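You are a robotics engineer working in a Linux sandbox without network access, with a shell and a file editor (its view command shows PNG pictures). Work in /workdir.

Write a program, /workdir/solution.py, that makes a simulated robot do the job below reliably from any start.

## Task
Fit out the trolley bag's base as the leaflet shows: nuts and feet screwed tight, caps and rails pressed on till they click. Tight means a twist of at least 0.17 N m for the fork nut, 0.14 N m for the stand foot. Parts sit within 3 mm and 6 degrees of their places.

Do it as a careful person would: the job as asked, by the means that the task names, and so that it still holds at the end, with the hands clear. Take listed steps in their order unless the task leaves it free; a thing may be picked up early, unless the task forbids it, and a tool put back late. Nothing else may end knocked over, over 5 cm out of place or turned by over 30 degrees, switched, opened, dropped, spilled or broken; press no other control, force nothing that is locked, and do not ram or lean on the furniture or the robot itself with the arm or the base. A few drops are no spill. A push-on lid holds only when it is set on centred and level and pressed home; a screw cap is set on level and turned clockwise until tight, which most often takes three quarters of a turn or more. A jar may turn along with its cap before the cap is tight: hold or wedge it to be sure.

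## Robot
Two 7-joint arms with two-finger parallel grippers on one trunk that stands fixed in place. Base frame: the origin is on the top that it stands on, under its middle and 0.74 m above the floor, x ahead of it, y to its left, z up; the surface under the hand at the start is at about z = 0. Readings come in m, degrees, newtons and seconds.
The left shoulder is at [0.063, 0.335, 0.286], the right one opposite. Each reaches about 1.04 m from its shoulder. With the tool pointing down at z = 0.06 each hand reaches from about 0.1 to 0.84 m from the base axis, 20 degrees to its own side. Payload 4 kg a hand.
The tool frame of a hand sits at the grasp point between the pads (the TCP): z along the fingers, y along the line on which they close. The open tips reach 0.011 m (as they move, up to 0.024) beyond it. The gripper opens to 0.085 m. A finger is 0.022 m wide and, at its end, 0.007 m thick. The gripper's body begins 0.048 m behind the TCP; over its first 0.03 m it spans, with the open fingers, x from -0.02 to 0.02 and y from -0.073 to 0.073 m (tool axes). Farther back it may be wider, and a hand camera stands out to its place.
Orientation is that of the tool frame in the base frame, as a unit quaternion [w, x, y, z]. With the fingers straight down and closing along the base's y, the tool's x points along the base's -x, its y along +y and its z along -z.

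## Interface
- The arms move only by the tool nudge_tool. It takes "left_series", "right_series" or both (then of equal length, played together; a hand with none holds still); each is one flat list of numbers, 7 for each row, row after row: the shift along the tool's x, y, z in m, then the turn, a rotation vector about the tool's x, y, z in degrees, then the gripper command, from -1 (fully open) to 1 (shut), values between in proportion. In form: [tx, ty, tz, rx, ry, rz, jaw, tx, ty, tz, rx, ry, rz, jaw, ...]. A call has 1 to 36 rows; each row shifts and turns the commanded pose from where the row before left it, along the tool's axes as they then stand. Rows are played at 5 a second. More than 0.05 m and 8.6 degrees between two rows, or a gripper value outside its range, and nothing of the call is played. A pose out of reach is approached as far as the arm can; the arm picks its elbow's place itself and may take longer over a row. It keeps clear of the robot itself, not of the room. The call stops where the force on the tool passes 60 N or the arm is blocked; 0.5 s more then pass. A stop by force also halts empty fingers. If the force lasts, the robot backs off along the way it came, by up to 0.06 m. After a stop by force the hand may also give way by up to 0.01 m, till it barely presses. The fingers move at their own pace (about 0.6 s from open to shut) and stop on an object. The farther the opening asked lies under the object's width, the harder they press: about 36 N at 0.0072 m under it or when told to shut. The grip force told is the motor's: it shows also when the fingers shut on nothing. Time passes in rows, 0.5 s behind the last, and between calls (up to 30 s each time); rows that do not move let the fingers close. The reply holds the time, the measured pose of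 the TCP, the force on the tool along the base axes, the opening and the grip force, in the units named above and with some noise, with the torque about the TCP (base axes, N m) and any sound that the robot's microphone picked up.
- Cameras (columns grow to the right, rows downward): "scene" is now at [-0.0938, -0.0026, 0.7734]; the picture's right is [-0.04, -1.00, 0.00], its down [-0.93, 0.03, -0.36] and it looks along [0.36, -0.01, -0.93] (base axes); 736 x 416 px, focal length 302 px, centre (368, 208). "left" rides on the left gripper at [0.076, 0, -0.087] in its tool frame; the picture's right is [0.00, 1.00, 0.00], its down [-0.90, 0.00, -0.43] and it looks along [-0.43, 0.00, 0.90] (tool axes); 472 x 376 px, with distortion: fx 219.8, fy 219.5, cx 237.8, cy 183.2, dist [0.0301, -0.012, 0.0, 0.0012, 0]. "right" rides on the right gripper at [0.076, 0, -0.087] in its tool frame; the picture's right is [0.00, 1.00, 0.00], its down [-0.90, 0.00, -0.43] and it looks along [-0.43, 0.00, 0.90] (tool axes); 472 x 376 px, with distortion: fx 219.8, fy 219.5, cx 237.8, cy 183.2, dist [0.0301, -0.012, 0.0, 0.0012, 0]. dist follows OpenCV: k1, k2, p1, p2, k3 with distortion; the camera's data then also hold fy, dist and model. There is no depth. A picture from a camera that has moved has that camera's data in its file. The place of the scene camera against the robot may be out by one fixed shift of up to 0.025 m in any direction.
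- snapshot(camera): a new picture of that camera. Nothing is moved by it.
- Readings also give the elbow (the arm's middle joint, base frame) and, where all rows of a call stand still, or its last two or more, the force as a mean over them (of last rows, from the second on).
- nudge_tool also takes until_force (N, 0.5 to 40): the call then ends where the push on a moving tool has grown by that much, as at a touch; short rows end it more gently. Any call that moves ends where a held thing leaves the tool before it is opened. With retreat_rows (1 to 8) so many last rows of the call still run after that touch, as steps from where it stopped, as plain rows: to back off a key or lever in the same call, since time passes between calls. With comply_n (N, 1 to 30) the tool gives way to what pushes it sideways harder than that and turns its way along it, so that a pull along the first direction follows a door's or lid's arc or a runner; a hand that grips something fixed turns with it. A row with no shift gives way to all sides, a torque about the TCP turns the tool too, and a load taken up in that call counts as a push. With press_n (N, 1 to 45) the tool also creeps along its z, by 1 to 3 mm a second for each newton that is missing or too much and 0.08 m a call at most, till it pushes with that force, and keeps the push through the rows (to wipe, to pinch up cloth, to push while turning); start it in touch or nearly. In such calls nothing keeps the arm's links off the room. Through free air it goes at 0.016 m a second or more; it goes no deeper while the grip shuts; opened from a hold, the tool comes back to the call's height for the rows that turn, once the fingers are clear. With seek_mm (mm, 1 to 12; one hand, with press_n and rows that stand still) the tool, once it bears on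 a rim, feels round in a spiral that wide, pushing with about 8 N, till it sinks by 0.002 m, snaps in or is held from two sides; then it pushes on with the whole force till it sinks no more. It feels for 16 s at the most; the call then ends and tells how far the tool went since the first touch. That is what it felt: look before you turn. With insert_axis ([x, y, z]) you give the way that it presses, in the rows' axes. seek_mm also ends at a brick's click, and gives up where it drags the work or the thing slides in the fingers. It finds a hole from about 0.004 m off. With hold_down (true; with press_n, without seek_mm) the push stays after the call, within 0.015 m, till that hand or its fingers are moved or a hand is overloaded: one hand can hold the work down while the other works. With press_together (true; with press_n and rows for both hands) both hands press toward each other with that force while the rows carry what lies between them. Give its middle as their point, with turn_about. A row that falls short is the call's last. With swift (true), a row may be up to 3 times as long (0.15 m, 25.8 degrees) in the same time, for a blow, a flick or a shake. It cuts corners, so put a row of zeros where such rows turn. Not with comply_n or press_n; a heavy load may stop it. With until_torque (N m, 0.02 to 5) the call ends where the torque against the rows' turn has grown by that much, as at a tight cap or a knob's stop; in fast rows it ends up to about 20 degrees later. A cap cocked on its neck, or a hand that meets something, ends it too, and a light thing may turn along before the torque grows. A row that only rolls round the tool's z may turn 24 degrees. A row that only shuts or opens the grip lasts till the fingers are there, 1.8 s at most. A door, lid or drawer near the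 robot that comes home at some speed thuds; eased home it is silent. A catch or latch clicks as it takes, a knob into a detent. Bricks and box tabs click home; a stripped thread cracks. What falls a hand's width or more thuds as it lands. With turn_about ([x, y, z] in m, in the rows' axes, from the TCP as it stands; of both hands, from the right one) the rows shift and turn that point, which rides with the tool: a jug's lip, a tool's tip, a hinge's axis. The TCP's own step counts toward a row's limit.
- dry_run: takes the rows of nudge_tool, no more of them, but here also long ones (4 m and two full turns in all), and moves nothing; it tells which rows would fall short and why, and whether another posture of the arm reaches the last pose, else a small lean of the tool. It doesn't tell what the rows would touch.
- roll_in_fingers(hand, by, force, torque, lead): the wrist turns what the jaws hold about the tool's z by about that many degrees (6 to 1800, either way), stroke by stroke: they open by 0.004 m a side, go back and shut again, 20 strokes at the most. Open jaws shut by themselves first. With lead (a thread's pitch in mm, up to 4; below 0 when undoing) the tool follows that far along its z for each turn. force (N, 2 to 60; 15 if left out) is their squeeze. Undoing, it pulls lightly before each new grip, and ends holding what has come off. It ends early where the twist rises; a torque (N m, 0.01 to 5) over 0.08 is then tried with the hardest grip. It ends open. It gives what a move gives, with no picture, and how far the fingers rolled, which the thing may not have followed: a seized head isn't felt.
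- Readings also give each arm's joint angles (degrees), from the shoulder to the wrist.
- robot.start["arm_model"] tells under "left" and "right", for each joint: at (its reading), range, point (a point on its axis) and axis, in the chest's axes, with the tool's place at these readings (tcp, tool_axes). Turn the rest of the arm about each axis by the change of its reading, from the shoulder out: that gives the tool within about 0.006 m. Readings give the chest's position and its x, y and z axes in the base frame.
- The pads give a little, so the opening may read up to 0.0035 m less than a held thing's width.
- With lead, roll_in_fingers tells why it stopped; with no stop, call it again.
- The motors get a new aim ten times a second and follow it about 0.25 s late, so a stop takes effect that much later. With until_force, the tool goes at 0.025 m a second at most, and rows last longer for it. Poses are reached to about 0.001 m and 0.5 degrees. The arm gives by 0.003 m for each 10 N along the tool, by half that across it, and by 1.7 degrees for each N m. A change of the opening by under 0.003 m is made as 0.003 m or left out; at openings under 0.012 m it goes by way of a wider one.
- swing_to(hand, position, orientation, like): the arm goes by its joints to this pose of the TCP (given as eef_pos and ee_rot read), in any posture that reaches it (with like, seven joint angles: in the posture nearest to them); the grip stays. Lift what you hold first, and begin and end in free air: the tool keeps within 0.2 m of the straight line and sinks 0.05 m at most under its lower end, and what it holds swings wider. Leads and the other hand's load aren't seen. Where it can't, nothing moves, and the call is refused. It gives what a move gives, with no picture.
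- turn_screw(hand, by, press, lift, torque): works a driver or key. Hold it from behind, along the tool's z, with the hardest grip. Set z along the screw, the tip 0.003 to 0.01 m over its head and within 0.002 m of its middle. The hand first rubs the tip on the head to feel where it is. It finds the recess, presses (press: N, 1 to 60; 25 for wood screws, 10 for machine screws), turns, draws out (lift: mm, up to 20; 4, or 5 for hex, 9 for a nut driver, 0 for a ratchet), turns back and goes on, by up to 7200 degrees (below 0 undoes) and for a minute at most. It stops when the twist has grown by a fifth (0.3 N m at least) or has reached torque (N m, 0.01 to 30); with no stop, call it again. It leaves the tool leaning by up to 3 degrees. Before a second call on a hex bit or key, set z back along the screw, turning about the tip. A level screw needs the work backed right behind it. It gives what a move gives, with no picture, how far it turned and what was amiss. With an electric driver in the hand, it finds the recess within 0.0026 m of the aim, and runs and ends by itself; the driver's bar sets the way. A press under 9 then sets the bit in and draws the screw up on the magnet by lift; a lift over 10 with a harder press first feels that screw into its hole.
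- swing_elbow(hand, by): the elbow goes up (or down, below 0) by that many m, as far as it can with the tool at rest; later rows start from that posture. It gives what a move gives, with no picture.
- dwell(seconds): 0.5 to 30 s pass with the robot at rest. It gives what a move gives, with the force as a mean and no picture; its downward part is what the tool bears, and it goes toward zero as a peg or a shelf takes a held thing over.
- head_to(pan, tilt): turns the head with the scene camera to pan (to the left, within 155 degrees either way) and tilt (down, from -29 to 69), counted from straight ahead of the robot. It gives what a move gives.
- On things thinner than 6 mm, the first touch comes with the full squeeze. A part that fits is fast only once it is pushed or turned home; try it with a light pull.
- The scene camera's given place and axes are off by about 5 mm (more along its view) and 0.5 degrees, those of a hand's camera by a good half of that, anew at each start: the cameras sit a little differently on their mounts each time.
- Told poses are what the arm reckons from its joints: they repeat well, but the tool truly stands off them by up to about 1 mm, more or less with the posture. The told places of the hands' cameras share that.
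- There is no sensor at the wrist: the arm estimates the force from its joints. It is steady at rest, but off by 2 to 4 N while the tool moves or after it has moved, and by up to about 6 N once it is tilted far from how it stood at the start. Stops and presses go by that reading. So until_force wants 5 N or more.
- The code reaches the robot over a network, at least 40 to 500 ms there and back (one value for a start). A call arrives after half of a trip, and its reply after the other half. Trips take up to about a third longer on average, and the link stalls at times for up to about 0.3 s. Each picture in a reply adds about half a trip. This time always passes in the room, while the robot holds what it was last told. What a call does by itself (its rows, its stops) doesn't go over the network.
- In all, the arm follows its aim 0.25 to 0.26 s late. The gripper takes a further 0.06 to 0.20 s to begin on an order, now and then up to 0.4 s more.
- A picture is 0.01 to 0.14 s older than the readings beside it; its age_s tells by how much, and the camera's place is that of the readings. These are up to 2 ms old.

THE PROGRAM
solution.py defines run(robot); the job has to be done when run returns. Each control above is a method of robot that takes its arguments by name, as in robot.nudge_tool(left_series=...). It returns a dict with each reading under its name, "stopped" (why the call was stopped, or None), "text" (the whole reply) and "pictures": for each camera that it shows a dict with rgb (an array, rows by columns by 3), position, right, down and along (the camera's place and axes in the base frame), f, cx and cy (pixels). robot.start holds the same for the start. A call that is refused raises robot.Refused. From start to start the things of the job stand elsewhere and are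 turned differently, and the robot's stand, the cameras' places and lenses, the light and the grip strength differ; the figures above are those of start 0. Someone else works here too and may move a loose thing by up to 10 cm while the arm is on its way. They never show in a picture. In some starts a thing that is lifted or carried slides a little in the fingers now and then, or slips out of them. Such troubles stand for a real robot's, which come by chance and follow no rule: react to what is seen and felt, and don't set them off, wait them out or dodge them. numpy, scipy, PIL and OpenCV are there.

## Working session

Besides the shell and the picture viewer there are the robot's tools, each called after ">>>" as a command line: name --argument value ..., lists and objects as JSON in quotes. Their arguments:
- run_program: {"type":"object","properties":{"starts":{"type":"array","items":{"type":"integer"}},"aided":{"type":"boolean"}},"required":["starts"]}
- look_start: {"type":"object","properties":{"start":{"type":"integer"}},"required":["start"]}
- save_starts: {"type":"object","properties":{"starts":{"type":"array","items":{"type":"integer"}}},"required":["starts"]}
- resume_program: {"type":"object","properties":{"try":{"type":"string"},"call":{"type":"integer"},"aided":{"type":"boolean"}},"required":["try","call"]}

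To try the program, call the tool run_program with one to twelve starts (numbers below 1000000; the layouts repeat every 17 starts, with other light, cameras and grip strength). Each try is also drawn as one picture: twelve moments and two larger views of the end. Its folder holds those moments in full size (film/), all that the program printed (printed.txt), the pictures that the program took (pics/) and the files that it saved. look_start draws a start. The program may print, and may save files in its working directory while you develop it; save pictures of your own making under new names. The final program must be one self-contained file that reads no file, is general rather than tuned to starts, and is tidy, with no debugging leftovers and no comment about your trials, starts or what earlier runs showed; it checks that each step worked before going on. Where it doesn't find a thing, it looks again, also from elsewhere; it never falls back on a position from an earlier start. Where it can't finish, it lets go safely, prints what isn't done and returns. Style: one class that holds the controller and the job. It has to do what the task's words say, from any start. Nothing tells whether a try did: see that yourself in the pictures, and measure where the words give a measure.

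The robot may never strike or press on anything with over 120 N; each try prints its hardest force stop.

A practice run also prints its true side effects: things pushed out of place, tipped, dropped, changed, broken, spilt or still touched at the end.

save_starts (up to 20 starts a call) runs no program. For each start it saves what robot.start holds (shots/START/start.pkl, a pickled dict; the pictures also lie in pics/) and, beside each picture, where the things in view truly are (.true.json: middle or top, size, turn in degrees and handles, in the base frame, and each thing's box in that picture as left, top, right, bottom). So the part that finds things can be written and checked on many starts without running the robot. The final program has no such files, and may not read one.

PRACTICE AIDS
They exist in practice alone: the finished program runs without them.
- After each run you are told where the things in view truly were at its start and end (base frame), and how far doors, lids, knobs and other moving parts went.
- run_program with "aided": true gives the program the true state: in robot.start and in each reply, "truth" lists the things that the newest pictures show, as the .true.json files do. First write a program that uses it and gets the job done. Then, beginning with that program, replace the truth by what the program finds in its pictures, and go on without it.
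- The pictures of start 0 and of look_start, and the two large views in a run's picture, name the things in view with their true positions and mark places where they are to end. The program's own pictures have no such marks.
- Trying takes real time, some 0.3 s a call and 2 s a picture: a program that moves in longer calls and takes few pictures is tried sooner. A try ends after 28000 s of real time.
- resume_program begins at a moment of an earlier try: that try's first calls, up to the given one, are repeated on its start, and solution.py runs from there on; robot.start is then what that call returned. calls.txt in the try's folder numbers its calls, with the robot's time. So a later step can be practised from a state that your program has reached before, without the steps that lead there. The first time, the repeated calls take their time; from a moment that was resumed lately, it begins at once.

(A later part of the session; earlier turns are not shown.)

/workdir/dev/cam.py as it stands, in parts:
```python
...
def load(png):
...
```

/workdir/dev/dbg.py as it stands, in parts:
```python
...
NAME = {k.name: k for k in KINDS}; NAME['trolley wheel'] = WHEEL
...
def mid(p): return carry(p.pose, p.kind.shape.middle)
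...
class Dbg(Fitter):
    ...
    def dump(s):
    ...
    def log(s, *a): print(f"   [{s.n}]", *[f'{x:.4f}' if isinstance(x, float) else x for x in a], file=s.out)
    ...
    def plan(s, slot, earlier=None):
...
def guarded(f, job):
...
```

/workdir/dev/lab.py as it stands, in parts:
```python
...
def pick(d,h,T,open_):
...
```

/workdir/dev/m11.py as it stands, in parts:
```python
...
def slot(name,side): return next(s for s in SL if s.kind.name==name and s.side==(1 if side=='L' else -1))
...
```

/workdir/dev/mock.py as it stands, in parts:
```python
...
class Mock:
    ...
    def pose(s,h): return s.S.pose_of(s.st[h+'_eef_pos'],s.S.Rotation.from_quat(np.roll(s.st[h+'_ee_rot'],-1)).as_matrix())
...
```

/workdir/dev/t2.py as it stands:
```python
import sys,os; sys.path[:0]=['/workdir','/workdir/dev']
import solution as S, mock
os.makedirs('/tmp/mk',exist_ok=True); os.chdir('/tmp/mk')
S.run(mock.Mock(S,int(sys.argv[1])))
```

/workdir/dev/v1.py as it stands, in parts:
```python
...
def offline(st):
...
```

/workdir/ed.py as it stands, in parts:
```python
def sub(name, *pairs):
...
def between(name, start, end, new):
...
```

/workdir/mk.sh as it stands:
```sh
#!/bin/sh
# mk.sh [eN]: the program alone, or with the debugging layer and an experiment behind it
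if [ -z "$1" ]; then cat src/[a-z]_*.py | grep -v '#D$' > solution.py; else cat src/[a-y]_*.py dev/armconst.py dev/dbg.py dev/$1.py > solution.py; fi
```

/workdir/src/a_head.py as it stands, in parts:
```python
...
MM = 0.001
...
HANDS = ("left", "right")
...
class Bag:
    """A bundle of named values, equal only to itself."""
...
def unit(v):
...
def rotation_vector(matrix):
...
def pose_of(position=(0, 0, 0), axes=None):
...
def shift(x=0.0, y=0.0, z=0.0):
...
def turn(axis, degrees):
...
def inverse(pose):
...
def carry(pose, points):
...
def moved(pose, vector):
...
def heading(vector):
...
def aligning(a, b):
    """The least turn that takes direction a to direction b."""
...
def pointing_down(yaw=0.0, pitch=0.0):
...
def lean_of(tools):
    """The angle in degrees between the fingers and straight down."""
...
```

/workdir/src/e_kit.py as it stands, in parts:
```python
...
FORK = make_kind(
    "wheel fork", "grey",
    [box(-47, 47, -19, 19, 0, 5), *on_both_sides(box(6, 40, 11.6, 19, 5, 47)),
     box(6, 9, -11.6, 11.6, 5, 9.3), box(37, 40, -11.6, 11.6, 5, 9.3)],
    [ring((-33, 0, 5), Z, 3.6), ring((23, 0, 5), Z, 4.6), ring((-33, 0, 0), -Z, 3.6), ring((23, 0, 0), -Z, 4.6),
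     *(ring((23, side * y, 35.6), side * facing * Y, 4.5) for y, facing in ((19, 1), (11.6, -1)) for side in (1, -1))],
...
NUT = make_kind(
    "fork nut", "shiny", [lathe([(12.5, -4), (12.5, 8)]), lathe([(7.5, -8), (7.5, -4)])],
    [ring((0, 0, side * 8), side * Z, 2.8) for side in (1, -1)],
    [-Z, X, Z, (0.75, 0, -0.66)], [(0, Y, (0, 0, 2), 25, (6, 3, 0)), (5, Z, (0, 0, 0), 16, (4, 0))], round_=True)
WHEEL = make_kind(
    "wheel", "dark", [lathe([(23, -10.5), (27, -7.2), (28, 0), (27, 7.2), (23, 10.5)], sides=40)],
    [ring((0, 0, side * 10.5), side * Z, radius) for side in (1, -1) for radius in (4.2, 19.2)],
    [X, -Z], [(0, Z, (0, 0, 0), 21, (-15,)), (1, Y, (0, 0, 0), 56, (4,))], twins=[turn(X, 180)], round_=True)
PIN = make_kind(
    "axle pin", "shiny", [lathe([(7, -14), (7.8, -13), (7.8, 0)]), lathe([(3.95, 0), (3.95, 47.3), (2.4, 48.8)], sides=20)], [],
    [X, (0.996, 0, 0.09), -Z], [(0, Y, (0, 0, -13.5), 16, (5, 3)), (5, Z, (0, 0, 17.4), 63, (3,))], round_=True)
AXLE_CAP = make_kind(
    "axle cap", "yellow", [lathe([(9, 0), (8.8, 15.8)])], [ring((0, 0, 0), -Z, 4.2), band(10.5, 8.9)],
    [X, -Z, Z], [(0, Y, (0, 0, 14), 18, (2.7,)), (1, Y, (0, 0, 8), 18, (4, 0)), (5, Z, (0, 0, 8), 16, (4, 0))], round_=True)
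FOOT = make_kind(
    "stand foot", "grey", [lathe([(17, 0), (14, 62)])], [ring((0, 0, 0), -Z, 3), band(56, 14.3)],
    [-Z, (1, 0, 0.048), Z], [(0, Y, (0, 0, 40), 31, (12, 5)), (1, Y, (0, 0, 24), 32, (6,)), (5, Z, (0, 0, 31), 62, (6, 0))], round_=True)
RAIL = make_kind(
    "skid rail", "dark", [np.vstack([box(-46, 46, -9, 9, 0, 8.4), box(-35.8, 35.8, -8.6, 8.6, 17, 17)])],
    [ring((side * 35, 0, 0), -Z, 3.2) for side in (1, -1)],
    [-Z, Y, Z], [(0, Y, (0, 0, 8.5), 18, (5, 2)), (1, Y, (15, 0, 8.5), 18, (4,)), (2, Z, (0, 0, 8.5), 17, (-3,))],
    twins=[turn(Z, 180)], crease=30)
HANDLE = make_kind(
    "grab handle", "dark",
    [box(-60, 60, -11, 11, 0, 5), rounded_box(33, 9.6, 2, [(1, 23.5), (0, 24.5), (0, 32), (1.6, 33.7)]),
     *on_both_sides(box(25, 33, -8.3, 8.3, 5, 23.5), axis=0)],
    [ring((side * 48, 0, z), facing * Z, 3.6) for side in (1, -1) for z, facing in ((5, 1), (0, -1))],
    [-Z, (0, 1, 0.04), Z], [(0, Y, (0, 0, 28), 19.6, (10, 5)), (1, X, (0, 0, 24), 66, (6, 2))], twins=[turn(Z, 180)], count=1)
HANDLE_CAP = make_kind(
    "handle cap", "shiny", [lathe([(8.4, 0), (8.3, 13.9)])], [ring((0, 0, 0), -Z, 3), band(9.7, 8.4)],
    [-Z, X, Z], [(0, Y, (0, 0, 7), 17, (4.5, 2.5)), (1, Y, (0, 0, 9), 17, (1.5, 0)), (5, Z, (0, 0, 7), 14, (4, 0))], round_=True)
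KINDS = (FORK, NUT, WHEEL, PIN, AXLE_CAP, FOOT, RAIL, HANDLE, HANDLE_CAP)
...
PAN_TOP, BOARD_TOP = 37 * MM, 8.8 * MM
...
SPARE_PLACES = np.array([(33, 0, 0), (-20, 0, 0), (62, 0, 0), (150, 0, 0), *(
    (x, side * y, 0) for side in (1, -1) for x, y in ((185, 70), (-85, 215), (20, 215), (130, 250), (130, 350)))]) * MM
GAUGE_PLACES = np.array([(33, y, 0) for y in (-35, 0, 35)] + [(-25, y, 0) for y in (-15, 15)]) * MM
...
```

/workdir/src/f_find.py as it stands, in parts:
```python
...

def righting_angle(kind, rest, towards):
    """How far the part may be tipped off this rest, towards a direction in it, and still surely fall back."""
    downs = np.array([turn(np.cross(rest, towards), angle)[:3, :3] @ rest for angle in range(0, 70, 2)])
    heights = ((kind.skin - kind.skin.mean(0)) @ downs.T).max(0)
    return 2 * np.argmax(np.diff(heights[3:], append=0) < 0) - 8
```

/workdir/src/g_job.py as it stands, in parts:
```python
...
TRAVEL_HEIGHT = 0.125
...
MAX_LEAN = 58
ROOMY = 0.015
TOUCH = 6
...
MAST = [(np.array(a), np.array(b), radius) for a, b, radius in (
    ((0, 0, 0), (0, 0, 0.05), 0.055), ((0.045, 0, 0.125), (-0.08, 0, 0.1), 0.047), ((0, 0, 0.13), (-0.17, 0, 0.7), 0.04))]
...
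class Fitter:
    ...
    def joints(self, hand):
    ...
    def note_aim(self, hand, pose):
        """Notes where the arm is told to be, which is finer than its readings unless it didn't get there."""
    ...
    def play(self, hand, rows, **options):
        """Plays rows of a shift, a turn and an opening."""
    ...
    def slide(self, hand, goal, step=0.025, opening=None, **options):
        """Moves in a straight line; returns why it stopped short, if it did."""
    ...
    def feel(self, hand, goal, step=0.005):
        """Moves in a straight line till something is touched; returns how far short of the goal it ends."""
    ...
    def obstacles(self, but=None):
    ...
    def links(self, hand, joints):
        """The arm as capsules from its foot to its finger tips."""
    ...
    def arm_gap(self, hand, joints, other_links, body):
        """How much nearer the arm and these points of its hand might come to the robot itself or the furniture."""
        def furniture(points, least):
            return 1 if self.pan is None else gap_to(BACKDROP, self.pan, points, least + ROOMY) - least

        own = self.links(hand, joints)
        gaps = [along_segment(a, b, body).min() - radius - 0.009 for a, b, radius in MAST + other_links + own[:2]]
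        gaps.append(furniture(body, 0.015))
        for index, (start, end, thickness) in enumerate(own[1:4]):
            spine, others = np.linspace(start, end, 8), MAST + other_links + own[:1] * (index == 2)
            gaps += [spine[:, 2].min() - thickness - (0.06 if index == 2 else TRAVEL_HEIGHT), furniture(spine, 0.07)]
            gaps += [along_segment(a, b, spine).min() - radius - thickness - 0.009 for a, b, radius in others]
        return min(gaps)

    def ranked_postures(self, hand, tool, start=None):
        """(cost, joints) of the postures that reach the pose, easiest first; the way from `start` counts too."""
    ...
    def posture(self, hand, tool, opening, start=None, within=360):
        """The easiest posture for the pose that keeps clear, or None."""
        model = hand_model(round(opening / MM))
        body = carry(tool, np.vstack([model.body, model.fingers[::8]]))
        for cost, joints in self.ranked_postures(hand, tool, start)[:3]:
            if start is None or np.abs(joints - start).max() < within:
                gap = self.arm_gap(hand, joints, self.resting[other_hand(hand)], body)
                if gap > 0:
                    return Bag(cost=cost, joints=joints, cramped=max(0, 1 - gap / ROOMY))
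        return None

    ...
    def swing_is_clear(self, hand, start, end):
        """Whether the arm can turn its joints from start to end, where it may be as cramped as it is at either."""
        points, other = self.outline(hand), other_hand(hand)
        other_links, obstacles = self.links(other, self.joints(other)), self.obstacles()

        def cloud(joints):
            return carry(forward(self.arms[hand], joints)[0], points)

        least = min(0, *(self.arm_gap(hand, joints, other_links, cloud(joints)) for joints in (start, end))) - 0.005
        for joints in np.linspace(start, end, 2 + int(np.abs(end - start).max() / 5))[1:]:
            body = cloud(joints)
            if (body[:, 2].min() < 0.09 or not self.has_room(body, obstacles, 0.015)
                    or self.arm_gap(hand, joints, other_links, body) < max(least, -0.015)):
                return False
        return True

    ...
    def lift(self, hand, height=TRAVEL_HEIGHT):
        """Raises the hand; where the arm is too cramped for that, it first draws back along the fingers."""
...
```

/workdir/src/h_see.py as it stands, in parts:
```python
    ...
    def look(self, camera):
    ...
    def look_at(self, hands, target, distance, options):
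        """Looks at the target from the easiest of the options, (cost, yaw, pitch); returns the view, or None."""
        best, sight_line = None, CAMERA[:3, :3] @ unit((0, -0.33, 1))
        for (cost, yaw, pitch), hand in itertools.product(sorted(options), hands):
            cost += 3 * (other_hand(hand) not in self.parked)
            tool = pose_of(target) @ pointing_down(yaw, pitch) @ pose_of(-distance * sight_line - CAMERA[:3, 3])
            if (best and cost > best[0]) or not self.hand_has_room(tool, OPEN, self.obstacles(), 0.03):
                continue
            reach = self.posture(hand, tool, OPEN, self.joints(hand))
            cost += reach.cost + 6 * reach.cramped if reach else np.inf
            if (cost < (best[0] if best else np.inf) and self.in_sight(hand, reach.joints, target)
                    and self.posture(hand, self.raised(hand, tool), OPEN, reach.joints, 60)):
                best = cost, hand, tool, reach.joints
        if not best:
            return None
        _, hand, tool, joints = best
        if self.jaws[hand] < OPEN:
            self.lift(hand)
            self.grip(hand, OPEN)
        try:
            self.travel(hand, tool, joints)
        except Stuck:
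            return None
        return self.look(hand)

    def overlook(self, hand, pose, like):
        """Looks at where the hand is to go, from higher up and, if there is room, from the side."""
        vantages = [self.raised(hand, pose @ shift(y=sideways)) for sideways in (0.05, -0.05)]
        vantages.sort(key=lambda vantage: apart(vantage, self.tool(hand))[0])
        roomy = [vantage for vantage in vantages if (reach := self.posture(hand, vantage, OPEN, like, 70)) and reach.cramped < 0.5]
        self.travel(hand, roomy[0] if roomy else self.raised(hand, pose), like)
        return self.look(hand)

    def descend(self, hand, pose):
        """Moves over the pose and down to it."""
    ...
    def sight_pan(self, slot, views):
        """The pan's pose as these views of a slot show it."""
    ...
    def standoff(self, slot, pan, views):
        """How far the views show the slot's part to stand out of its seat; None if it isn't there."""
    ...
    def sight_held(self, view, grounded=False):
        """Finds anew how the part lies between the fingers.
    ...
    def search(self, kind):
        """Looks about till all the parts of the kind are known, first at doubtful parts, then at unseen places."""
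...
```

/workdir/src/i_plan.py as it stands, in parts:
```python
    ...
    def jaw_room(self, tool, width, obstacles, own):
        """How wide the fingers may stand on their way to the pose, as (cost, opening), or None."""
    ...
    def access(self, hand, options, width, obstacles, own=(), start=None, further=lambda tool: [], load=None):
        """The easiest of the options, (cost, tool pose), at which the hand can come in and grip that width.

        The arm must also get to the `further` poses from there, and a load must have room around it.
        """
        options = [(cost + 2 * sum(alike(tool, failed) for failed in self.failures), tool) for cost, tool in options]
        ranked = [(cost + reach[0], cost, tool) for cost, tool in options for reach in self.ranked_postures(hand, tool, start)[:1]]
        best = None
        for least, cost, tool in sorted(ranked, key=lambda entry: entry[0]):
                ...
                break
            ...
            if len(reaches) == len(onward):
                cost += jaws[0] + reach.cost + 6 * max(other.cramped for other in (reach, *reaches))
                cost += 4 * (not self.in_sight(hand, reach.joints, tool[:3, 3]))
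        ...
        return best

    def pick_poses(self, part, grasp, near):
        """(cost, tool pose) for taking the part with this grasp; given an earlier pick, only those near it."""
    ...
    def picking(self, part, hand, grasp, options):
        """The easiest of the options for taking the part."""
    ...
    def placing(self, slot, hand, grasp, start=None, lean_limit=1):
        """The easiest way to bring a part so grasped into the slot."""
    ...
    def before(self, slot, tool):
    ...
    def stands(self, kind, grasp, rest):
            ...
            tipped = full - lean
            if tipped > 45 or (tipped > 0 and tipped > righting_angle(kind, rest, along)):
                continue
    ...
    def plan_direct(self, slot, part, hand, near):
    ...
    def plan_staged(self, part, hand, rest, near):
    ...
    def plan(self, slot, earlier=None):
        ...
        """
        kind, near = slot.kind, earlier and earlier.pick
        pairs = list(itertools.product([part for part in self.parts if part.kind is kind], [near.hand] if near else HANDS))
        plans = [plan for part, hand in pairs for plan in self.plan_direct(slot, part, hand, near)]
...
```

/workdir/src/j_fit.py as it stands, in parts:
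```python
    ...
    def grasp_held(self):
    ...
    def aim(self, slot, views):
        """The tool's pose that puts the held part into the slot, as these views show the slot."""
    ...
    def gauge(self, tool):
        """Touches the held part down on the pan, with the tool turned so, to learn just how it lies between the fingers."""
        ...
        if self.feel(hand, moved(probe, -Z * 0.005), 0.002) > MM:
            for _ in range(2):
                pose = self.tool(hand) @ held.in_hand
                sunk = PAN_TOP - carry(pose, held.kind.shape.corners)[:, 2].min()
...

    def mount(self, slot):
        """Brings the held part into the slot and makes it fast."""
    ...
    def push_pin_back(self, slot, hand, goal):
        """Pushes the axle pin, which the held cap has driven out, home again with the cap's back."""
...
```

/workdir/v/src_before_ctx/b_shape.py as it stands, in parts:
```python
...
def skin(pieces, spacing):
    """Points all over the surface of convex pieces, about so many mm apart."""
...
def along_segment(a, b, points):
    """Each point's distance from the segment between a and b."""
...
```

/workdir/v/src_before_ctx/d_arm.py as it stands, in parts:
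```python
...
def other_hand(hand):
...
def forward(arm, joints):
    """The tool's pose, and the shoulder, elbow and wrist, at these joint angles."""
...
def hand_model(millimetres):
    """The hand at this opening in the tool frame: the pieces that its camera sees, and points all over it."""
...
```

```bash
cd /workdir && export OMP_NUM_THREADS=1 OPENBLAS_NUM_THREADS=1; cat > dev/p2.py <<'E'
exec(open('/workdir/dev/v1.py').read())
print([righting_angle(RAIL,-Z,unit(a)) for a in (Y,(0.3,1,0),(1,1,0))], RAIL.skin.mean(0))
print([righting_angle(NUT,-Z,unit(a)) for a in (Y,)],[righting_angle(HANDLE_CAP,-Z,unit(a)) for a in (Y,)],[righting_angle(HANDLE,-Z,unit(a)) for a in (Y,)],[righting_angle(FOOT,-Z,unit(a)) for a in (Y,)])
def comps(f,hand,joints,opening):
    tool=forward(f.arms[hand],joints)[0]; m=hand_model(round(opening/MM)); body=carry(tool,np.vstack([m.body,m.fingers[::8]]))
    own=f.links(hand,joints); ol=f.resting[other_hand(hand)]; names=['m0','m1','m2','ocol','oup','ofore','owr','ohand','col','up']; G={}
    for n,(a,b,r) in zip(names,MAST+ol+own[:2]): G['body-'+n]=along_segment(a,b,body).min()-r-.009
    for i,(s,e,t) in enumerate(own[1:4]):
        sp=np.linspace(s,e,8)
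        for n,(a,b,r) in zip(names,MAST+ol+own[:1]*(i==2)): G[['up','fore','wr'][i]+'-'+n]=along_segment(a,b,sp).min()-r-t-.009
    k=sorted(G,key=G.get)[:2]; return ' '.join(f'{x}:{G[x]*1000:.0f}' for x in k)
if __name__=='__main__':
  for s in (4,11):
    f=offline(s); slot=[x for x in f.slots if x.kind is FOOT][0]; print(s,(f.pan@slot.pose)[:3,3], f.resting['left'][1])
    for yaw in range(0,360,30):
        tool=f.pan@slot.pose@shift(z=.052)@pointing_down(yaw)
        r=f.ranked_postures('right',tool)
        print(yaw,[comps(f,'right',q,.047) for c,q in r[:2]])
E
python3 dev/p2.py
```

```text
[np.int64(36), np.int64(54), np.int64(54)] [-0.    -0.     0.008]
[np.int64(54)] [np.int64(40)] [np.int64(30)] [np.int64(16)]
4 [0.174 0.278 0.037] (array([0.056, 0.333, 0.286]), array([0.068, 0.348, 0.706]), 0.062)
0 ['body-ocol:-25 body-oup:-23', 'body-ocol:-25 body-oup:-21']
30 ['body-oup:-2 body-ocol:-2', 'body-ocol:-3 body-oup:-2']
60 ['body-ocol:-3 fore-oup:7', 'body-ocol:-2 fore-oup:8']
90 ['body-ocol:-1 fore-oup:7', 'body-ocol:-1 fore-oup:7']
120 ['fore-oup:7 body-ocol:9', 'fore-oup:8 body-ocol:9']
150 ['fore-oup:7 body-ocol:10', 'fore-oup:8 body-ocol:11']
180 ['body-ocol:6 fore-oup:7', 'body-ocol:7 fore-oup:8']
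210 ['body-ocol:7 fore-oup:7', 'body-ocol:7 fore-oup:8']
240 ['body-ocol:-3 fore-oup:7', 'body-ocol:-4 fore-oup:7']
270 ['body-ocol:-0 body-oup:7', 'body-ocol:-1 fore-oup:7']
300 ['body-ocol:-25 body-oup:-22', 'body-ocol:-24 body-oup:-20']
330 ['body-ocol:-32 body-oup:-14', 'body-ocol:-32 body-oup:-13']
11 [0.175 0.178 0.037] (array([0.056, 0.333, 0.286]), array([0.068, 0.348, 0.706]), 0.062)
0 ['body-oup:50 body-ocol:53', 'body-oup:48 body-ocol:50']
30 ['body-ocol:61 fore-oup:75', 'body-ocol:59 fore-oup:73']
60 ['body-ocol:66 body-m1:73', 'body-ocol:63 body-m1:75']
90 ['body-ocol:73 fore-oup:73', 'body-ocol:74 fore-oup:75']
120 ['body-ocol:74 fore-oup:75', 'body-ocol:77 fore-oup:77']
150 ['body-ocol:71 fore-oup:75', 'body-ocol:74 fore-oup:77']
180 ['body-ocol:71 fore-oup:75', 'body-ocol:73 fore-oup:77']
210 ['body-ocol:61 fore-oup:75', 'body-ocol:64 fore-oup:77']
240 ['body-ocol:63 body-oup:67', 'body-ocol:66 body-oup:68']
270 ['body-oup:38 body-ocol:41', 'body-oup:39 body-ocol:43']
300 ['body-ocol:33 body-oup:46', 'body-ocol:30 body-oup:44']
330 ['body-oup:37 body-ocol:38', 'body-ocol:36 body-oup:36']
```

```bash
cd /workdir && export OMP_NUM_THREADS=1 OPENBLAS_NUM_THREADS=1; python3 - <<'E'
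from ed import *
between('f', "def righting_angle(", None, '''def righting_angle(kind, rest):
    """How far the part may be tipped off this rest, any way, and still surely fall back."""
    corners = carry(aligning(rest, -Z), kind.shape.corners - kind.skin.mean(0))
    height = -corners[:, 2].min()
    footprint = corners[corners[:, 2] < 0.3 * MM - height]
    width = min((footprint @ turn(Z, angle)[:3, 0]).max() for angle in range(0, 360, 15))
    return max(0, math.degrees(math.atan2(width, height)) - 9)


''')
sub('i', "            if tipped > 45 or (tipped > 0 and tipped > righting_angle(kind, rest, along)):", "            if tipped and tipped > righting_angle(kind, rest):")
E
./mk.sh full; cat > dev/p3.py <<'E'
__name__='x'
exec(open('/workdir/dev/p2.py').read().split('\n',3)[0]+'\n'+open('/workdir/dev/p2.py').read().split('\n',3)[3])
print({k.name:[round(righting_angle(k,r)) for r in k.rests] for k in KINDS})
for s,kind,at in ((16,NUT,(.108,-.267)),(10,HANDLE_CAP,(.159,.285)),(10,HANDLE,(.469,-.376))):
    f=offline(s); f.parts=[Bag(kind=NAME[n],pose=p,rest=r,share=1) for n,p,r in pickle.load(open(f'/workdir/v/survey{s}.pkl','rb'))]
    part=min(f.parts,key=lambda p:np.linalg.norm(mid(p)[:2]-at)); print(s,part.kind.name,part.pose[:3,2],part.pose[:3,0],[(p.kind.name,(mid(p)*1000).round()) for p in f.parts if p is not part and np.linalg.norm(mid(p)-mid(part))<.1])
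    rows=[]
    for hand in HANDS:
        for g in kind.grasps:
            for c,tool in f.pick_poses(part,g,None):
                r=f.ranked_postures(hand,tool)
                if not r: continue
                m=hand_model(round((g.width+.008)/MM)); body=carry(tool,np.vstack([m.body,m.fingers[::8]]))
                gap=f.arm_gap(hand,r[0][1],f.resting[other_hand(hand)],body)
                if gap>-.02: rows.append((gap,hand,g,tool,r[0][1]))
    rows.sort(key=lambda r:-r[0]); n=0
    for gap,hand,g,tool,q in rows[:150]:
        j=f.jaw_room(tool,g.width,f.obstacles(part),[(kind.shape,part.pose)])
        if j or n==0: print('  ',hand,round(gap*1000),'w',g.width,'lean',round(lean_of(tool)),tool[:3,2],j,comps(f,hand,q,g.width+.008), bool(f.picking(part,hand,g,[(0,tool)]))); n+=1
        if n>7: break
E
python3 dev/p3.py
```

```text
{'wheel fork': [43, 29, 29, 0, 0, 20], 'fork nut': [30, 1, 51, 0], 'wheel': [0, 56], 'axle pin': [0, 0, 6], 'axle cap': [0, 39, 37], 'stand foot': [20, 1, 15], 'skid rail': [40, 0, 33], 'grab handle': [35, 0, 10], 'handle cap': [41, 0, 37]}
16 fork nut [-0.998  0.062  0.   ] [-0.  0. -1.] [('handle cap', array([  62., -256.,    7.]))]
   left 8 w 0.016 lean 45 [-0.044 -0.706 -0.707] None body-ocol:7 wr-m1:31 False
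   left -2 w 0.025 lean 33 [-0.513 -0.193 -0.836] (0.7, 0.037000000000000005) body-ocol:-4 wr-ocol:61 False
   left -3 w 0.025 lean 45 [-0.706  0.044 -0.707] (0, 0.041) body-ocol:-5 wr-ocol:72 False
   left -3 w 0.025 lean 27 [-0.397 -0.215 -0.892] (0.7, 0.037000000000000005) body-ocol:-5 wr-ocol:48 False
   left -3 w 0.025 lean 53 [-0.792  0.049 -0.609] (3, 0.031) body-ocol:-5 body-oup:86 False
   left -3 w 0.025 lean 33 [-0.513 -0.193 -0.836] (0.7, 0.037000000000000005) body-ocol:-5 body-oup:53 False
   left -4 w 0.025 lean 30 [-0.031 -0.499 -0.866] (1.5, 0.033) body-ocol:-4 wr-ocol:54 False
   left -4 w 0.025 lean 30 [-0.031 -0.499 -0.866] (1.5, 0.033) body-ocol:-4 wr-ocol:54 False
10 handle cap [0.908 0.419 0.001] [ 0.001  0.    -1.   ] [('stand foot', array([189., 358.,  40.]))]
   left 15 w 0.017 lean 47 [-0.564 -0.462 -0.684] None body-col:28 wr-col:90 False
10 grab handle [-0.01  -0.114  0.993] [-0.202  0.973  0.11 ] []
   right -3 w 0.066 lean 32 [ 0.499  0.198 -0.844] (0, 0.082) wr-col:163 body-col:184 False
   right -3 w 0.066 lean 32 [ 0.499  0.198 -0.844] (0, 0.082) wr-col:163 body-col:184 False
   right -4 w 0.066 lean 32 [ 0.499  0.198 -0.844] (0, 0.082) wr-col:163 body-col:230 False
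   right -4 w 0.066 lean 32 [ 0.499  0.198 -0.844] (0, 0.082) wr-col:163 body-col:230 False
   right -4 w 0.066 lean 25 [ 0.384  0.181 -0.905] (0, 0.082) wr-col:197 body-col:199 False
   right -4 w 0.066 lean 25 [ 0.384  0.181 -0.905] (0, 0.082) wr-col:197 body-col:199 False
   right -4 w 0.066 lean 18 [ 0.263  0.162 -0.951] (0, 0.082) body-col:218 body-up:218 False
   right -4 w 0.066 lean 18 [ 0.263  0.162 -0.951] (0, 0.082) body-col:218 body-up:218 False
```

```bash
cd /workdir && export OMP_NUM_THREADS=1 OPENBLAS_NUM_THREADS=1; python3 - <<'E'
from ed import *
sub('g', "ROOMY = 0.015", "ROOMY = 0.024",
 "body).min() - radius - 0.009 for", "body).min() - radius for", "furniture(body, 0.015)", "furniture(body, 0.004)",
 "- radius - thickness - 0.009 for", "- radius - thickness for",
 "(0.06 if index == 2 else TRAVEL_HEIGHT), furniture(spine, 0.07)]", "(0.05 if index == 2 else 0.11), furniture(spine, 0.06)]",
 "cramped=max(0, 1 - gap / ROOMY))", "cramped=12 * max(0, 1 - gap / ROOMY) ** 2)",
 "least = min(0, *(self.arm_gap(hand, joints, other_links, cloud(joints)) for joints in (start, end))) - 0.005",
 "least = min(0.008, *(self.arm_gap(hand, joints, other_links, cloud(joints)) - 0.004 for joints in (start, end)))",
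 "< max(least, -0.015)):", "< least):")
sub('i', "6 * max(other.cramped", "max(other.cramped")
sub('h', "reach.cost + 6 * reach.cramped", "reach.cost + reach.cramped", "reach.cramped < 0.5", "reach.cramped < 2")
E
./mk.sh full; cat > dev/pall.sh <<'E'
export OMP_NUM_THREADS=1 OPENBLAS_NUM_THREADS=1
(timeout 550 python3 dev/p1.py $1 > /tmp/pa.txt 2>&1 &  timeout 550 python3 dev/p1.py $2 > /tmp/pb.txt 2>&1; wait); cat /tmp/pa.txt /tmp/pb.txt | python3 -c "
import sys,re
for l in sys.stdin:
    p=l.strip().split(' | ')
    print(p[0][:6], ' | '.join(re.sub(r'STAGE\[.*\]| m16| tip0','',x) for x in p if 'STAGE' in x or '!!' in x or x=='sq' or (m:=re.search(r' c(\d+)',x)) and int(m[1])>9) if len(p)>1 else l)"
E
sh dev/pall.sh "3 4 8 13" "10 11 16"
```

```text
3 20s  nutR:l c3 l8  l8 1.2s | footR:l c11 l48  l45 1.7s | railL:l c16 l7  l52 tip38 4.3s | railR:l c15 l4  l52 tip38 2.4s | capR:l c8 l30  l30 3.1s
4 22s  nutL:l c3 l0  l0 6.1s | nutR:l c9 l29  l30 3.4s | footR:l c5 l15  l15 1.0s | capL:r c4 l15  l15 2.7s
8 22s  nutR:l c7 l30  l30 5.0s | footR:l c10 l35  l35 3.2s | footR:l c13 l23  l58 tip17 1.7s | capR:l c15 l48  l52 tip8 2.2s
13 23s nutR:r c7 l15  l15 1.4s | footR:l c11 l8  l8 6.1s | railR:l c16 l8  l52 tip38 3.9s | capR:r c9 l22  l23 2.8s
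10 21s !!axle cap-1:NONE [] | handleL:r c16 l11  l8 3.0s | capL:l c9 l23  l23 8.8s | !!handle cap-1:NONE [array([0.159, 0.285, 0.008])]
11 39s nutL:r c6 l15  l15 5.1s | nutR:l c6 l9  l8 3.2s | capR:l c6 l15  l0 0.7s | footL:l c1 l1  l0 5.7s | footR:l c7 l30  l30 4.9s | railR:l c7 l5  l0 1.7s | railR:l c0 l0  l0 1.4s | railR:l c0 l0  l0 1.7s | capR:r c3 l0  l0 2.8s | capR:r c0 l0  l0 2.7s | capR:r c0 l0  l0 2.0s
16 34s nutL:l c15 l30 m8  l0 4.8s | nutL:l c11 l53  l37 2.1s | !!fork nut-1:NONE [] | capR:l c6 l15  l0 0.9s | capL:l c12 l23  l23 13.4s | capR:l c18 l29  l52 tip23 5.8s
```

```bash
cd /workdir && export OMP_NUM_THREADS=1 OPENBLAS_NUM_THREADS=1; python3 - <<'E'
from ed import *
sub('e', "((185, 70), (-85, 215), (20, 215), (130, 250), (130, 350))", "((185, 70), (-98, 215), (20, 215), (130, 250), (165, 362), (90, 362), (-60, 362))")
s=open('dev/p3.py').read()
s=s.replace("((16,NUT,(.108,-.267)),(10,HANDLE_CAP,(.159,.285)),(10,HANDLE,(.469,-.376)))","((10,HANDLE_CAP,(.159,.285)),)").replace("    rows=[]","    rows=[]; f.parts=[part]\n    for x in f.slots[:-2]: x.filled=True")
open('dev/p3.py','w').write(s)
E
./mk.sh full; python3 dev/p3.py; sh dev/pall.sh 11 10
```

```text
{'wheel fork': [43, 29, 29, 0, 0, 20], 'fork nut': [30, 1, 51, 0], 'wheel': [0, 56], 'axle pin': [0, 0, 6], 'axle cap': [0, 39, 37], 'stand foot': [20, 1, 15], 'skid rail': [40, 0, 33], 'grab handle': [35, 0, 10], 'handle cap': [41, 0, 37]}
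10 handle cap [0.908 0.419 0.001] [ 0.001  0.    -1.   ] [('stand foot', array([189., 358.,  40.]))]
   left 24 w 0.017 lean 47 [-0.564 -0.462 -0.684] None body-col:28 wr-col:90 False
11 38s nutL:r c6 l15  l15 5.2s | nutR:l c6 l9  l8 3.6s | capR:l c6 l15  l0 0.9s | footL:l c1 l1  l0 6.4s | footR:l c7 l30  l30 4.5s | railR:l c7 l5  l0 1.7s | railR:l c0 l0  l0 1.4s | railR:l c0 l0  l0 1.3s | capR:r c3 l0  l0 1.9s | capR:r c0 l0  l0 1.8s | capR:r c0 l0  l0 2.1s
10 22s !!axle cap-1:NONE [] | handleL:r c16 l11  l8 3.2s | capL:l c9 l23  l23 9.3s | !!handle cap-1:NONE [array([0.159, 0.285, 0.008])]
```

```bash
cd /workdir && export OMP_NUM_THREADS=1 OPENBLAS_NUM_THREADS=1; python3 - <<'E'
from ed import *
sub('e', "(5, Z, (0, 0, 7), 14, (4, 0))]", "(3, Y, (0, 0, 1), 17, (3,)), (3, Y, (0, 0, 13), 17, (3,)), (5, Z, (0, 0, 7), 14, (4, 0))]",
 "(5, Z, (0, 0, 0), 16, (4, 0))]", "(3, Y, (0, 0, -4), 25, (3,)), (3, Y, (0, 0, 8), 25, (3,)), (5, Z, (0, 0, 0), 16, (4, 0))]")
E
./mk.sh full; python3 dev/p3.py | tail -n +2; cat > dev/p4.py <<'E'
exec(open('/workdir/dev/v1.py').read())
f=offline(11); P=[Bag(kind=NAME[n],pose=p,rest=r,share=1) for n,p,r in pickle.load(open(f'/workdir/v/survey11.pkl','rb'))]
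for p in P:
    if p.kind in (RAIL,HANDLE_CAP): print(p.kind.name,mid(p),p.pose[:3,2],p.rest)
E
python3 dev/p4.py; tr '|' '\n' < /tmp/pa.txt | grep -E 'rail|cap'
```

```text
10 handle cap [0.908 0.419 0.001] [ 0.001  0.    -1.   ] [('stand foot', array([189., 358.,  40.]))]
   left 24 w 0.017 lean 47 [-0.564 -0.462 -0.684] None body-col:28 wr-col:90 False
handle cap [ 0.177 -0.283  0.016] [-0.001  0.001  1.   ] [-0. -0. -1.]
handle cap [0.223 0.233 0.015] [ 0.004 -0.003 -1.   ] [0. 0. 1.]
skid rail [0.437 0.448 0.016] [-0.002  0.     1.   ] [-0. -0. -1.]
skid rail [0.452 0.368 0.017] [-0.095 -0.006 -0.996] [0. 0. 1.]
 capL:l c2 l0 m16/8 0.4s 
 capR:l c6 l15 m16 STAGE[185.  70. -19.] l0 tip0 0.9s 
 capR:l c2 l4 m16/8 0.2s 
 railL:l c3 l0 m16/16 0.2s 
 railR:l c7 l5 m16 STAGE[150.  -0. -20.] l0 tip0 1.7s 
 railR:l c0 l0 m16 STAGE[150.  -0. -20.] l0 tip0 1.4s 
 railR:l c0 l0 m16 STAGE[150.  -0. -20.] l0 tip0 1.3s 
 capL:l c4 l0 m16/16 0.9s 
 capR:r c3 l0 m16 STAGE[185.  70. -21.] l0 tip0 1.9s 
 capR:r c0 l0 m16 STAGE[185.  70. -21.] l0 tip0 1.8s 
 capR:r c0 l0 m16 STAGE[185.  70. -21.] l0 tip0 2.1s
```

```bash
cd /workdir && export OMP_NUM_THREADS=1 OPENBLAS_NUM_THREADS=1; python3 - <<'E'
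from ed import *
between('f', "def righting_angle(", None, '''def righting_angle(kind, rest):
    """How far the part may be tipped off this rest and still surely fall back; rolling doesn't count."""
    upright = aligning(rest, -Z)
    corners = carry(upright, kind.shape.corners - kind.skin.mean(0))
    height, rolls = -corners[:, 2].min(), kind.round and abs(rest[2]) < 0.9
    footprint, axis = corners[corners[:, 2] < 0.6 * MM - height], heading(upright[:3, 2])
    width = min((footprint @ turn(Z, axis + angle)[:3, 0]).max() for angle in range(0, 360, 180 if rolls else 15))
    return max(0, math.degrees(math.atan2(width, height)) - 9)


''')
s=open('dev/p3.py').read().replace("rows[:150]","rows"); open('dev/p3.py','w').write(s)
E
./mk.sh full; python3 dev/p3.py; sh dev/pall.sh 11 10
```

```text
{'wheel fork': [43, 29, 29, 0, 0, 20], 'fork nut': [30, 13, 51, 0], 'wheel': [0, 56], 'axle pin': [0, 47, 6], 'axle cap': [33, 39, 37], 'stand foot': [20, 54, 15], 'skid rail': [40, 31, 33], 'grab handle': [35, 39, 10], 'handle cap': [41, 30, 37]}
10 handle cap [0.908 0.419 0.001] [ 0.001  0.    -1.   ] [('stand foot', array([189., 358.,  40.]))]
   left 24 w 0.017 lean 47 [-0.564 -0.462 -0.684] None body-col:28 wr-col:90 False
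   right 24 w 0.017 lean 22 [-0.346 -0.16  -0.924] (3, 0.023) body-ocol:18 wr-ocol:48 False
   right 22 w 0.017 lean 15 [-0.234 -0.108 -0.966] (1.5, 0.025) body-ocol:12 wr-ocol:31 True
   right 18 w 0.017 lean 22 [-0.346 -0.16  -0.924] (3, 0.023) body-ocol:7 body-oup:34 False
   right 16 w 0.017 lean 15 [-0.107  0.235 -0.966] (1.5, 0.025) body-ocol:6 wr-ocol:37 True
   right 16 w 0.017 lean 15 [-0.107  0.235 -0.966] (1.5, 0.025) body-ocol:6 wr-ocol:37 True
   right 14 w 0.017 lean 7 [-0.117 -0.054 -0.992] (1.5, 0.025) body-ocol:3 wr-ocol:14 True
   right 0 w 0.017 lean 15 [-0.234 -0.108 -0.966] (1.5, 0.025) body-ocol:-11 body-oup:22 False
11 40s nutL:r c6 l15  l15 5.9s | nutR:l c6 l9  l8 4.0s | capR:l c6 l15  l0 0.8s | footL:l c1 l1  l0 5.3s | footR:l c7 l30  l30 4.4s | railR:l c7 l5  l0 1.6s | railR:l c0 l0  l0 1.2s | railR:l c0 l0  l0 1.2s | capR:l c16 l45 m8  l37 tip8 2.5s | capR:l c13 l15  l52 tip23 4.8s
10 20s !!axle cap-1:NONE [] | handleL:r c16 l11  l8 2.7s | capL:l c9 l23  l23 9.4s | capR:r c23 l15 m8  l37 tip38 1.5s
```

```bash
cd /workdir && export OMP_NUM_THREADS=1 OPENBLAS_NUM_THREADS=1; python3 - <<'E'
from ed import *
sub('f', "math.atan2(width, height)) - 9)", "math.atan2(width, height)) - 7)")
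E
./mk.sh full; sh dev/pall.sh 11 "16 2"; cat dev/mock.py | head -60
```

```text
11 46s nutL:r c6 l15  l15 6.3s | nutR:l c6 l9  l8 4.0s | capR:l c6 l15  l0 0.9s | footL:l c1 l1  l0 6.3s | footR:l c7 l30  l30 5.0s | railR:l c20 l17  l58 tip32 3.7s | railR:l c17 l7  l52 tip38 3.3s | capR:r c14 l15  l52 tip23 2.9s | capR:r c14 l15  l52 tip23 5.2s
16 37s nutL:l c15 l30 m8  l0 6.1s | nutL:l c11 l53  l37 2.1s | !!fork nut-1:NONE [] | capR:l c6 l15  l0 0.9s | capL:l c12 l23  l23 15.5s | capR:l c17 l29  l52 tip23 5.7s
2 17s  nutL:r c16 l1/16 3.3s | nutR:r c6 l15  l15 1.7s | capR:r c4 l15  l0 0.7s | footR:l c12 l33  l58 tip2 1.8s | capR:r c11 l30  l30 4.2s
"""A kinematic stand-in for the robot, for finding plain bugs offline."""
import pickle,json,numpy as np
class Mock:
    class Refused(Exception): pass
    def __init__(s,S,start):
        s.S=S; s.start=pickle.load(open(f'/workdir/shots/{start}/start.pkl','rb')); s.st={k:v for k,v in s.start.items() if k not in('pictures',)}
        s.arm={h:S.make_arm(s.start['arm_model'][h],s.start['chest position']) for h in S.HANDS}
        s.truth=list({(t['name'],tuple(t['centre'])):t for c in('scene','left','right') for t in json.load(open(f'/workdir/shots/{start}/pics/000_{c}.true.json'))['things']}.values())
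        s.calls=0
    def pose(s,h): return s.S.pose_of(s.st[h+'_eef_pos'],s.S.Rotation.from_quat(np.roll(s.st[h+'_ee_rot'],-1)).as_matrix())
    def put(s,h,T,near):
        Q=s.S.postures(s.arm[h],T,np.arange(-100,101,2.5))[0]; L=s.arm[h].limits
        Q=Q[((Q>L[:,0])&(Q<L[:,1])).all(1)] if len(Q) else Q
        if not len(Q): print('MOCK: unreachable',h,T[:3,3]); return False
        q=Q[((Q-near)**2).sum(1).argmin()]
        s.st[h+'_eef_pos']=T[:3,3].tolist(); s.st[h+'_ee_rot']=np.roll(s.S.Rotation.from_matrix(T[:3,:3]).as_quat(),1).tolist(); s.st[h+'_joint angles']=q.tolist(); return True
    def reply(s,dt,**k):
        s.calls+=1; s.st['time_s']+=dt+0.3; return {**s.st,'stopped':None,'text':'','pictures':{},**k}
    def swing_to(s,hand,position,orientation,like):
        d=np.abs(np.array(like)-s.st[hand+'_joint angles']).max()
        s.put(hand,s.S.pose_of(position,s.S.Rotation.from_quat(np.roll(orientation,-1)).as_matrix()),np.array(like)); return s.reply(1+d/25)
    def nudge_tool(s,left_series=None,right_series=None,**k):
        h='left' if left_series else 'right'; rows=np.array(left_series or right_series).reshape(-1,7); assert len(rows)<=36
        for r in rows:
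            assert np.linalg.norm(r[:3])<=0.05 and np.linalg.norm(r[3:6])<=(8.6 if np.abs(r[[3,4]]).max()>1e-9 else 24) and abs(r[6])<=1,r
            q=np.array(s.st[h+'_joint angles'])
            if s.put(h,s.pose(h)@s.S.pose_of(r[:3],s.S.rotation(np.radians(r[3:6]))),q) and np.abs(q-s.st[h+'_joint angles']).max()>60: print('MOCK: jump',h,q.round(),np.round(s.st[h+'_joint angles']))
            s.st[h+'_gripper_width']=(1-r[6])/2*0.085
        return s.reply(0.2*len(rows)+0.5)
    def snapshot(s,camera): return s.reply(0.1,pictures={camera:dict(s.start['pictures'][camera])},truth=s.truth)
```

```bash
cd /workdir && export OMP_NUM_THREADS=1 OPENBLAS_NUM_THREADS=1; python3 - <<'E'
from ed import *
between('i', "        kind, near = slot.kind, earlier and earlier.pick\n", None, '''        def cheapest(plans):
            return min(plans, default=None, key=lambda plan: (
                plan.cost + 2 * (other_hand(plan.pick.hand) not in self.parked) + 8 * (plan.part.share < 0.5)))

        def staged(rest):
            return cheapest(plan for part, hand in pairs for plan in self.plan_staged(part, hand, rest, near))

        kind, near = slot.kind, earlier and earlier.pick
        pairs = list(itertools.product([part for part in self.parts if part.kind is kind], [near.hand] if near else HANDS))
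        best = cheapest(plan for part, hand in pairs for plan in self.plan_direct(slot, part, hand, near))
        if earlier:
            return best or (None if earlier.rest is None else staged(earlier.rest))
        if best and best.pick.cost > 9 and (easier := staged(kind.rests[0])) and easier.pick.cost + 5 < best.pick.cost:
            return easier
        return best or next(filter(None, map(staged, kind.rests)), None)
''')
between('j', "            for _ in range(2):\n                pose = self.tool(hand) @ held.in_hand", "        self.lift(hand)\n\n    def mount", '''            self.note_touchdown()
            self.sight_held(self.look(hand), grounded=True)
            self.note_touchdown()
''')
sub('j', "    def mount(self, slot):", '''    def note_touchdown(self):
        tool = self.tool(self.held.hand)
        pose = tool @ self.held.in_hand
        self.held.in_hand = inverse(tool) @ moved(pose, Z * (PAN_TOP - carry(pose, self.held.kind.shape.corners)[:, 2].min()))

    def mount(self, slot):''')
E
cat > dev/e12.py <<'E'
class Run(Dbg):
    def next_slot(s):
        want = [x for x in s.slots if x.side == s.SIDE and x.kind in (FORK, NUT, WHEEL, PIN, AXLE_CAP)]
        if os.path.exists('/workdir/stop') or s.state['time_s'] > 1500 or getattr(s, 'over', 0): return None
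        return next((x for x in want if not x.done and x.tries < 5 and all(h.done for h in x.hosts)), None)
    def pin_out(s, slot):
        c = [t for t in s.truth if t['name'] == 'axle pin']; p = carry(s.pan @ slot.hosts[0].pose, PIN.shape.middle)
        if not c: return 99
        t = min(c, key=lambda t: np.linalg.norm(t['centre'] - p)); return (t['centre'] - p) @ s.way(slot) * 1000
    def mount(s, slot):
        if slot.kind is not AXLE_CAP: return super().mount(slot)
        hand, way = s.held.hand, s.way(slot); rng = np.random.default_rng(int(s.pan[0, 3] * 1e7))
        place = s.placing(slot, hand, s.grasp_held(), s.joints(hand), lean_limit=3)
        views = [s.overlook(hand, s.before(slot, place.tool), place.joints)]
        s.sight_held(views[0]); s.dump()
        for k in range(45):
            if os.path.exists('/workdir/stop'): break
            goal = s.aim(slot, views); s.lift(hand)
            if k % 5 == 0: s.gauge(goal); goal = s.aim(slot, views)
            s.descend(hand, moved(s.before(slot, goal), -way * 0.003))
            views[1:] = [s.look(hand)]; nominal = s.aim(slot, views)
            mode = k % 3; side = np.cross(Z, way); dy, dz = rng.uniform(-0.9, 0.9), rng.uniform(-0.8, 1.2)
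            goal = moved(nominal, (side * dy + Z * dz) * MM)
            s.slide(hand, s.before(slot, goal), 0.01)
            def path(poses):
                rows, last = [], s.aims[hand]
                for p in poses:
                    c = inverse(last) @ p; rows.append([*c[:3, 3], *np.degrees(rotation_vector(c)), 0]); last = p
                s.play(hand, rows); s.note_aim(hand, last)
            at = lambda d, y=0, z=0: moved(goal, (way * (d - 10.3) + side * y + Z * z) * MM)
            if mode == 1:
                P = [at(-2)]
                for i, (y, z) in enumerate(((0, 0), (0.55, 0.3), (-0.55, 0.3), (0, -0.6))):
                    P += [at(0.3 + 1.7 * i, y, z)] * 2 + [at(1.6 + 1.7 * i, y, z), at(2.8 + 1.7 * i, y, z), at(2.8 + 1.7 * i, y, z)]
                path(P)
            if mode == 2:
                def tilt(pose, a):
                    lip = (pose @ s.held.in_hand)[:3, 3] + Z * 0.0042
                    return pose_of(lip) @ turn(side, a) @ pose_of(-lip) @ pose
                path([tilt(at(-5, 0, 1), a) for a in (7, 14, 20, 20)] + [tilt(at(d, 0, 1), 20) for d in (-2, 0.5, 2.7, 2.7)]
                     + [tilt(at(2.7, 0, -0.7), 20)] * 2 + [tilt(at(2.7 + (20 - a) * 0.1, 0, -0.7), a) for a in (16, 12, 8, 4, 0, 0)])
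                goal = moved(goal, -Z * 0.0005)
            short = s.feel(hand, moved(goal, way * 0.002), 0.003) - 0.002
            got = (s.tool(hand)[:3, 3] - nominal[:3, 3]) * 1000
            pin = slot.hosts[0]; v = s.look(hand); seen = s.standoff(pin, s.sight_pan(pin, views), [v])
            s.log('EXP', k, mode, dy, dz, float(got @ side), float(got[2]), float(s.pin_out(slot)), float((seen or 0) * 1000), float(short * 1000))
            s.slide(hand, s.before(slot, goal), 0.01)
            s.push_pin_back(slot, hand, nominal)
        s.over = 1
def run(robot):
    f = Run(robot); import builtins; P = builtins.print; globals()['print'] = lambda *a, **k: P(*a, **{'file': f.out, **k})
    Run.SIDE = 1 if int(robot.start['right_eef_pos'][0] * 1e4) % 2 else -1
    guarded(f, f.run); P(''.join('+' if x.done else '-' for x in f.slots), round(f.state['time_s']))
E
./mk.sh e12; rm -f stop; timeout 400 python3 dev/t2.py 0 | tail -5; tail -5 /tmp/mk/log.txt | cut -c1-200
```

```text
----------------- 162
Not done: the grab handle; it is not fast in its place.
Not done: the handle cap on the left; it is not fast in its place.
Not done: the handle cap on the right; it is not fast in its place.
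   [86] END cpu 56.2298
t162 cpu56
```

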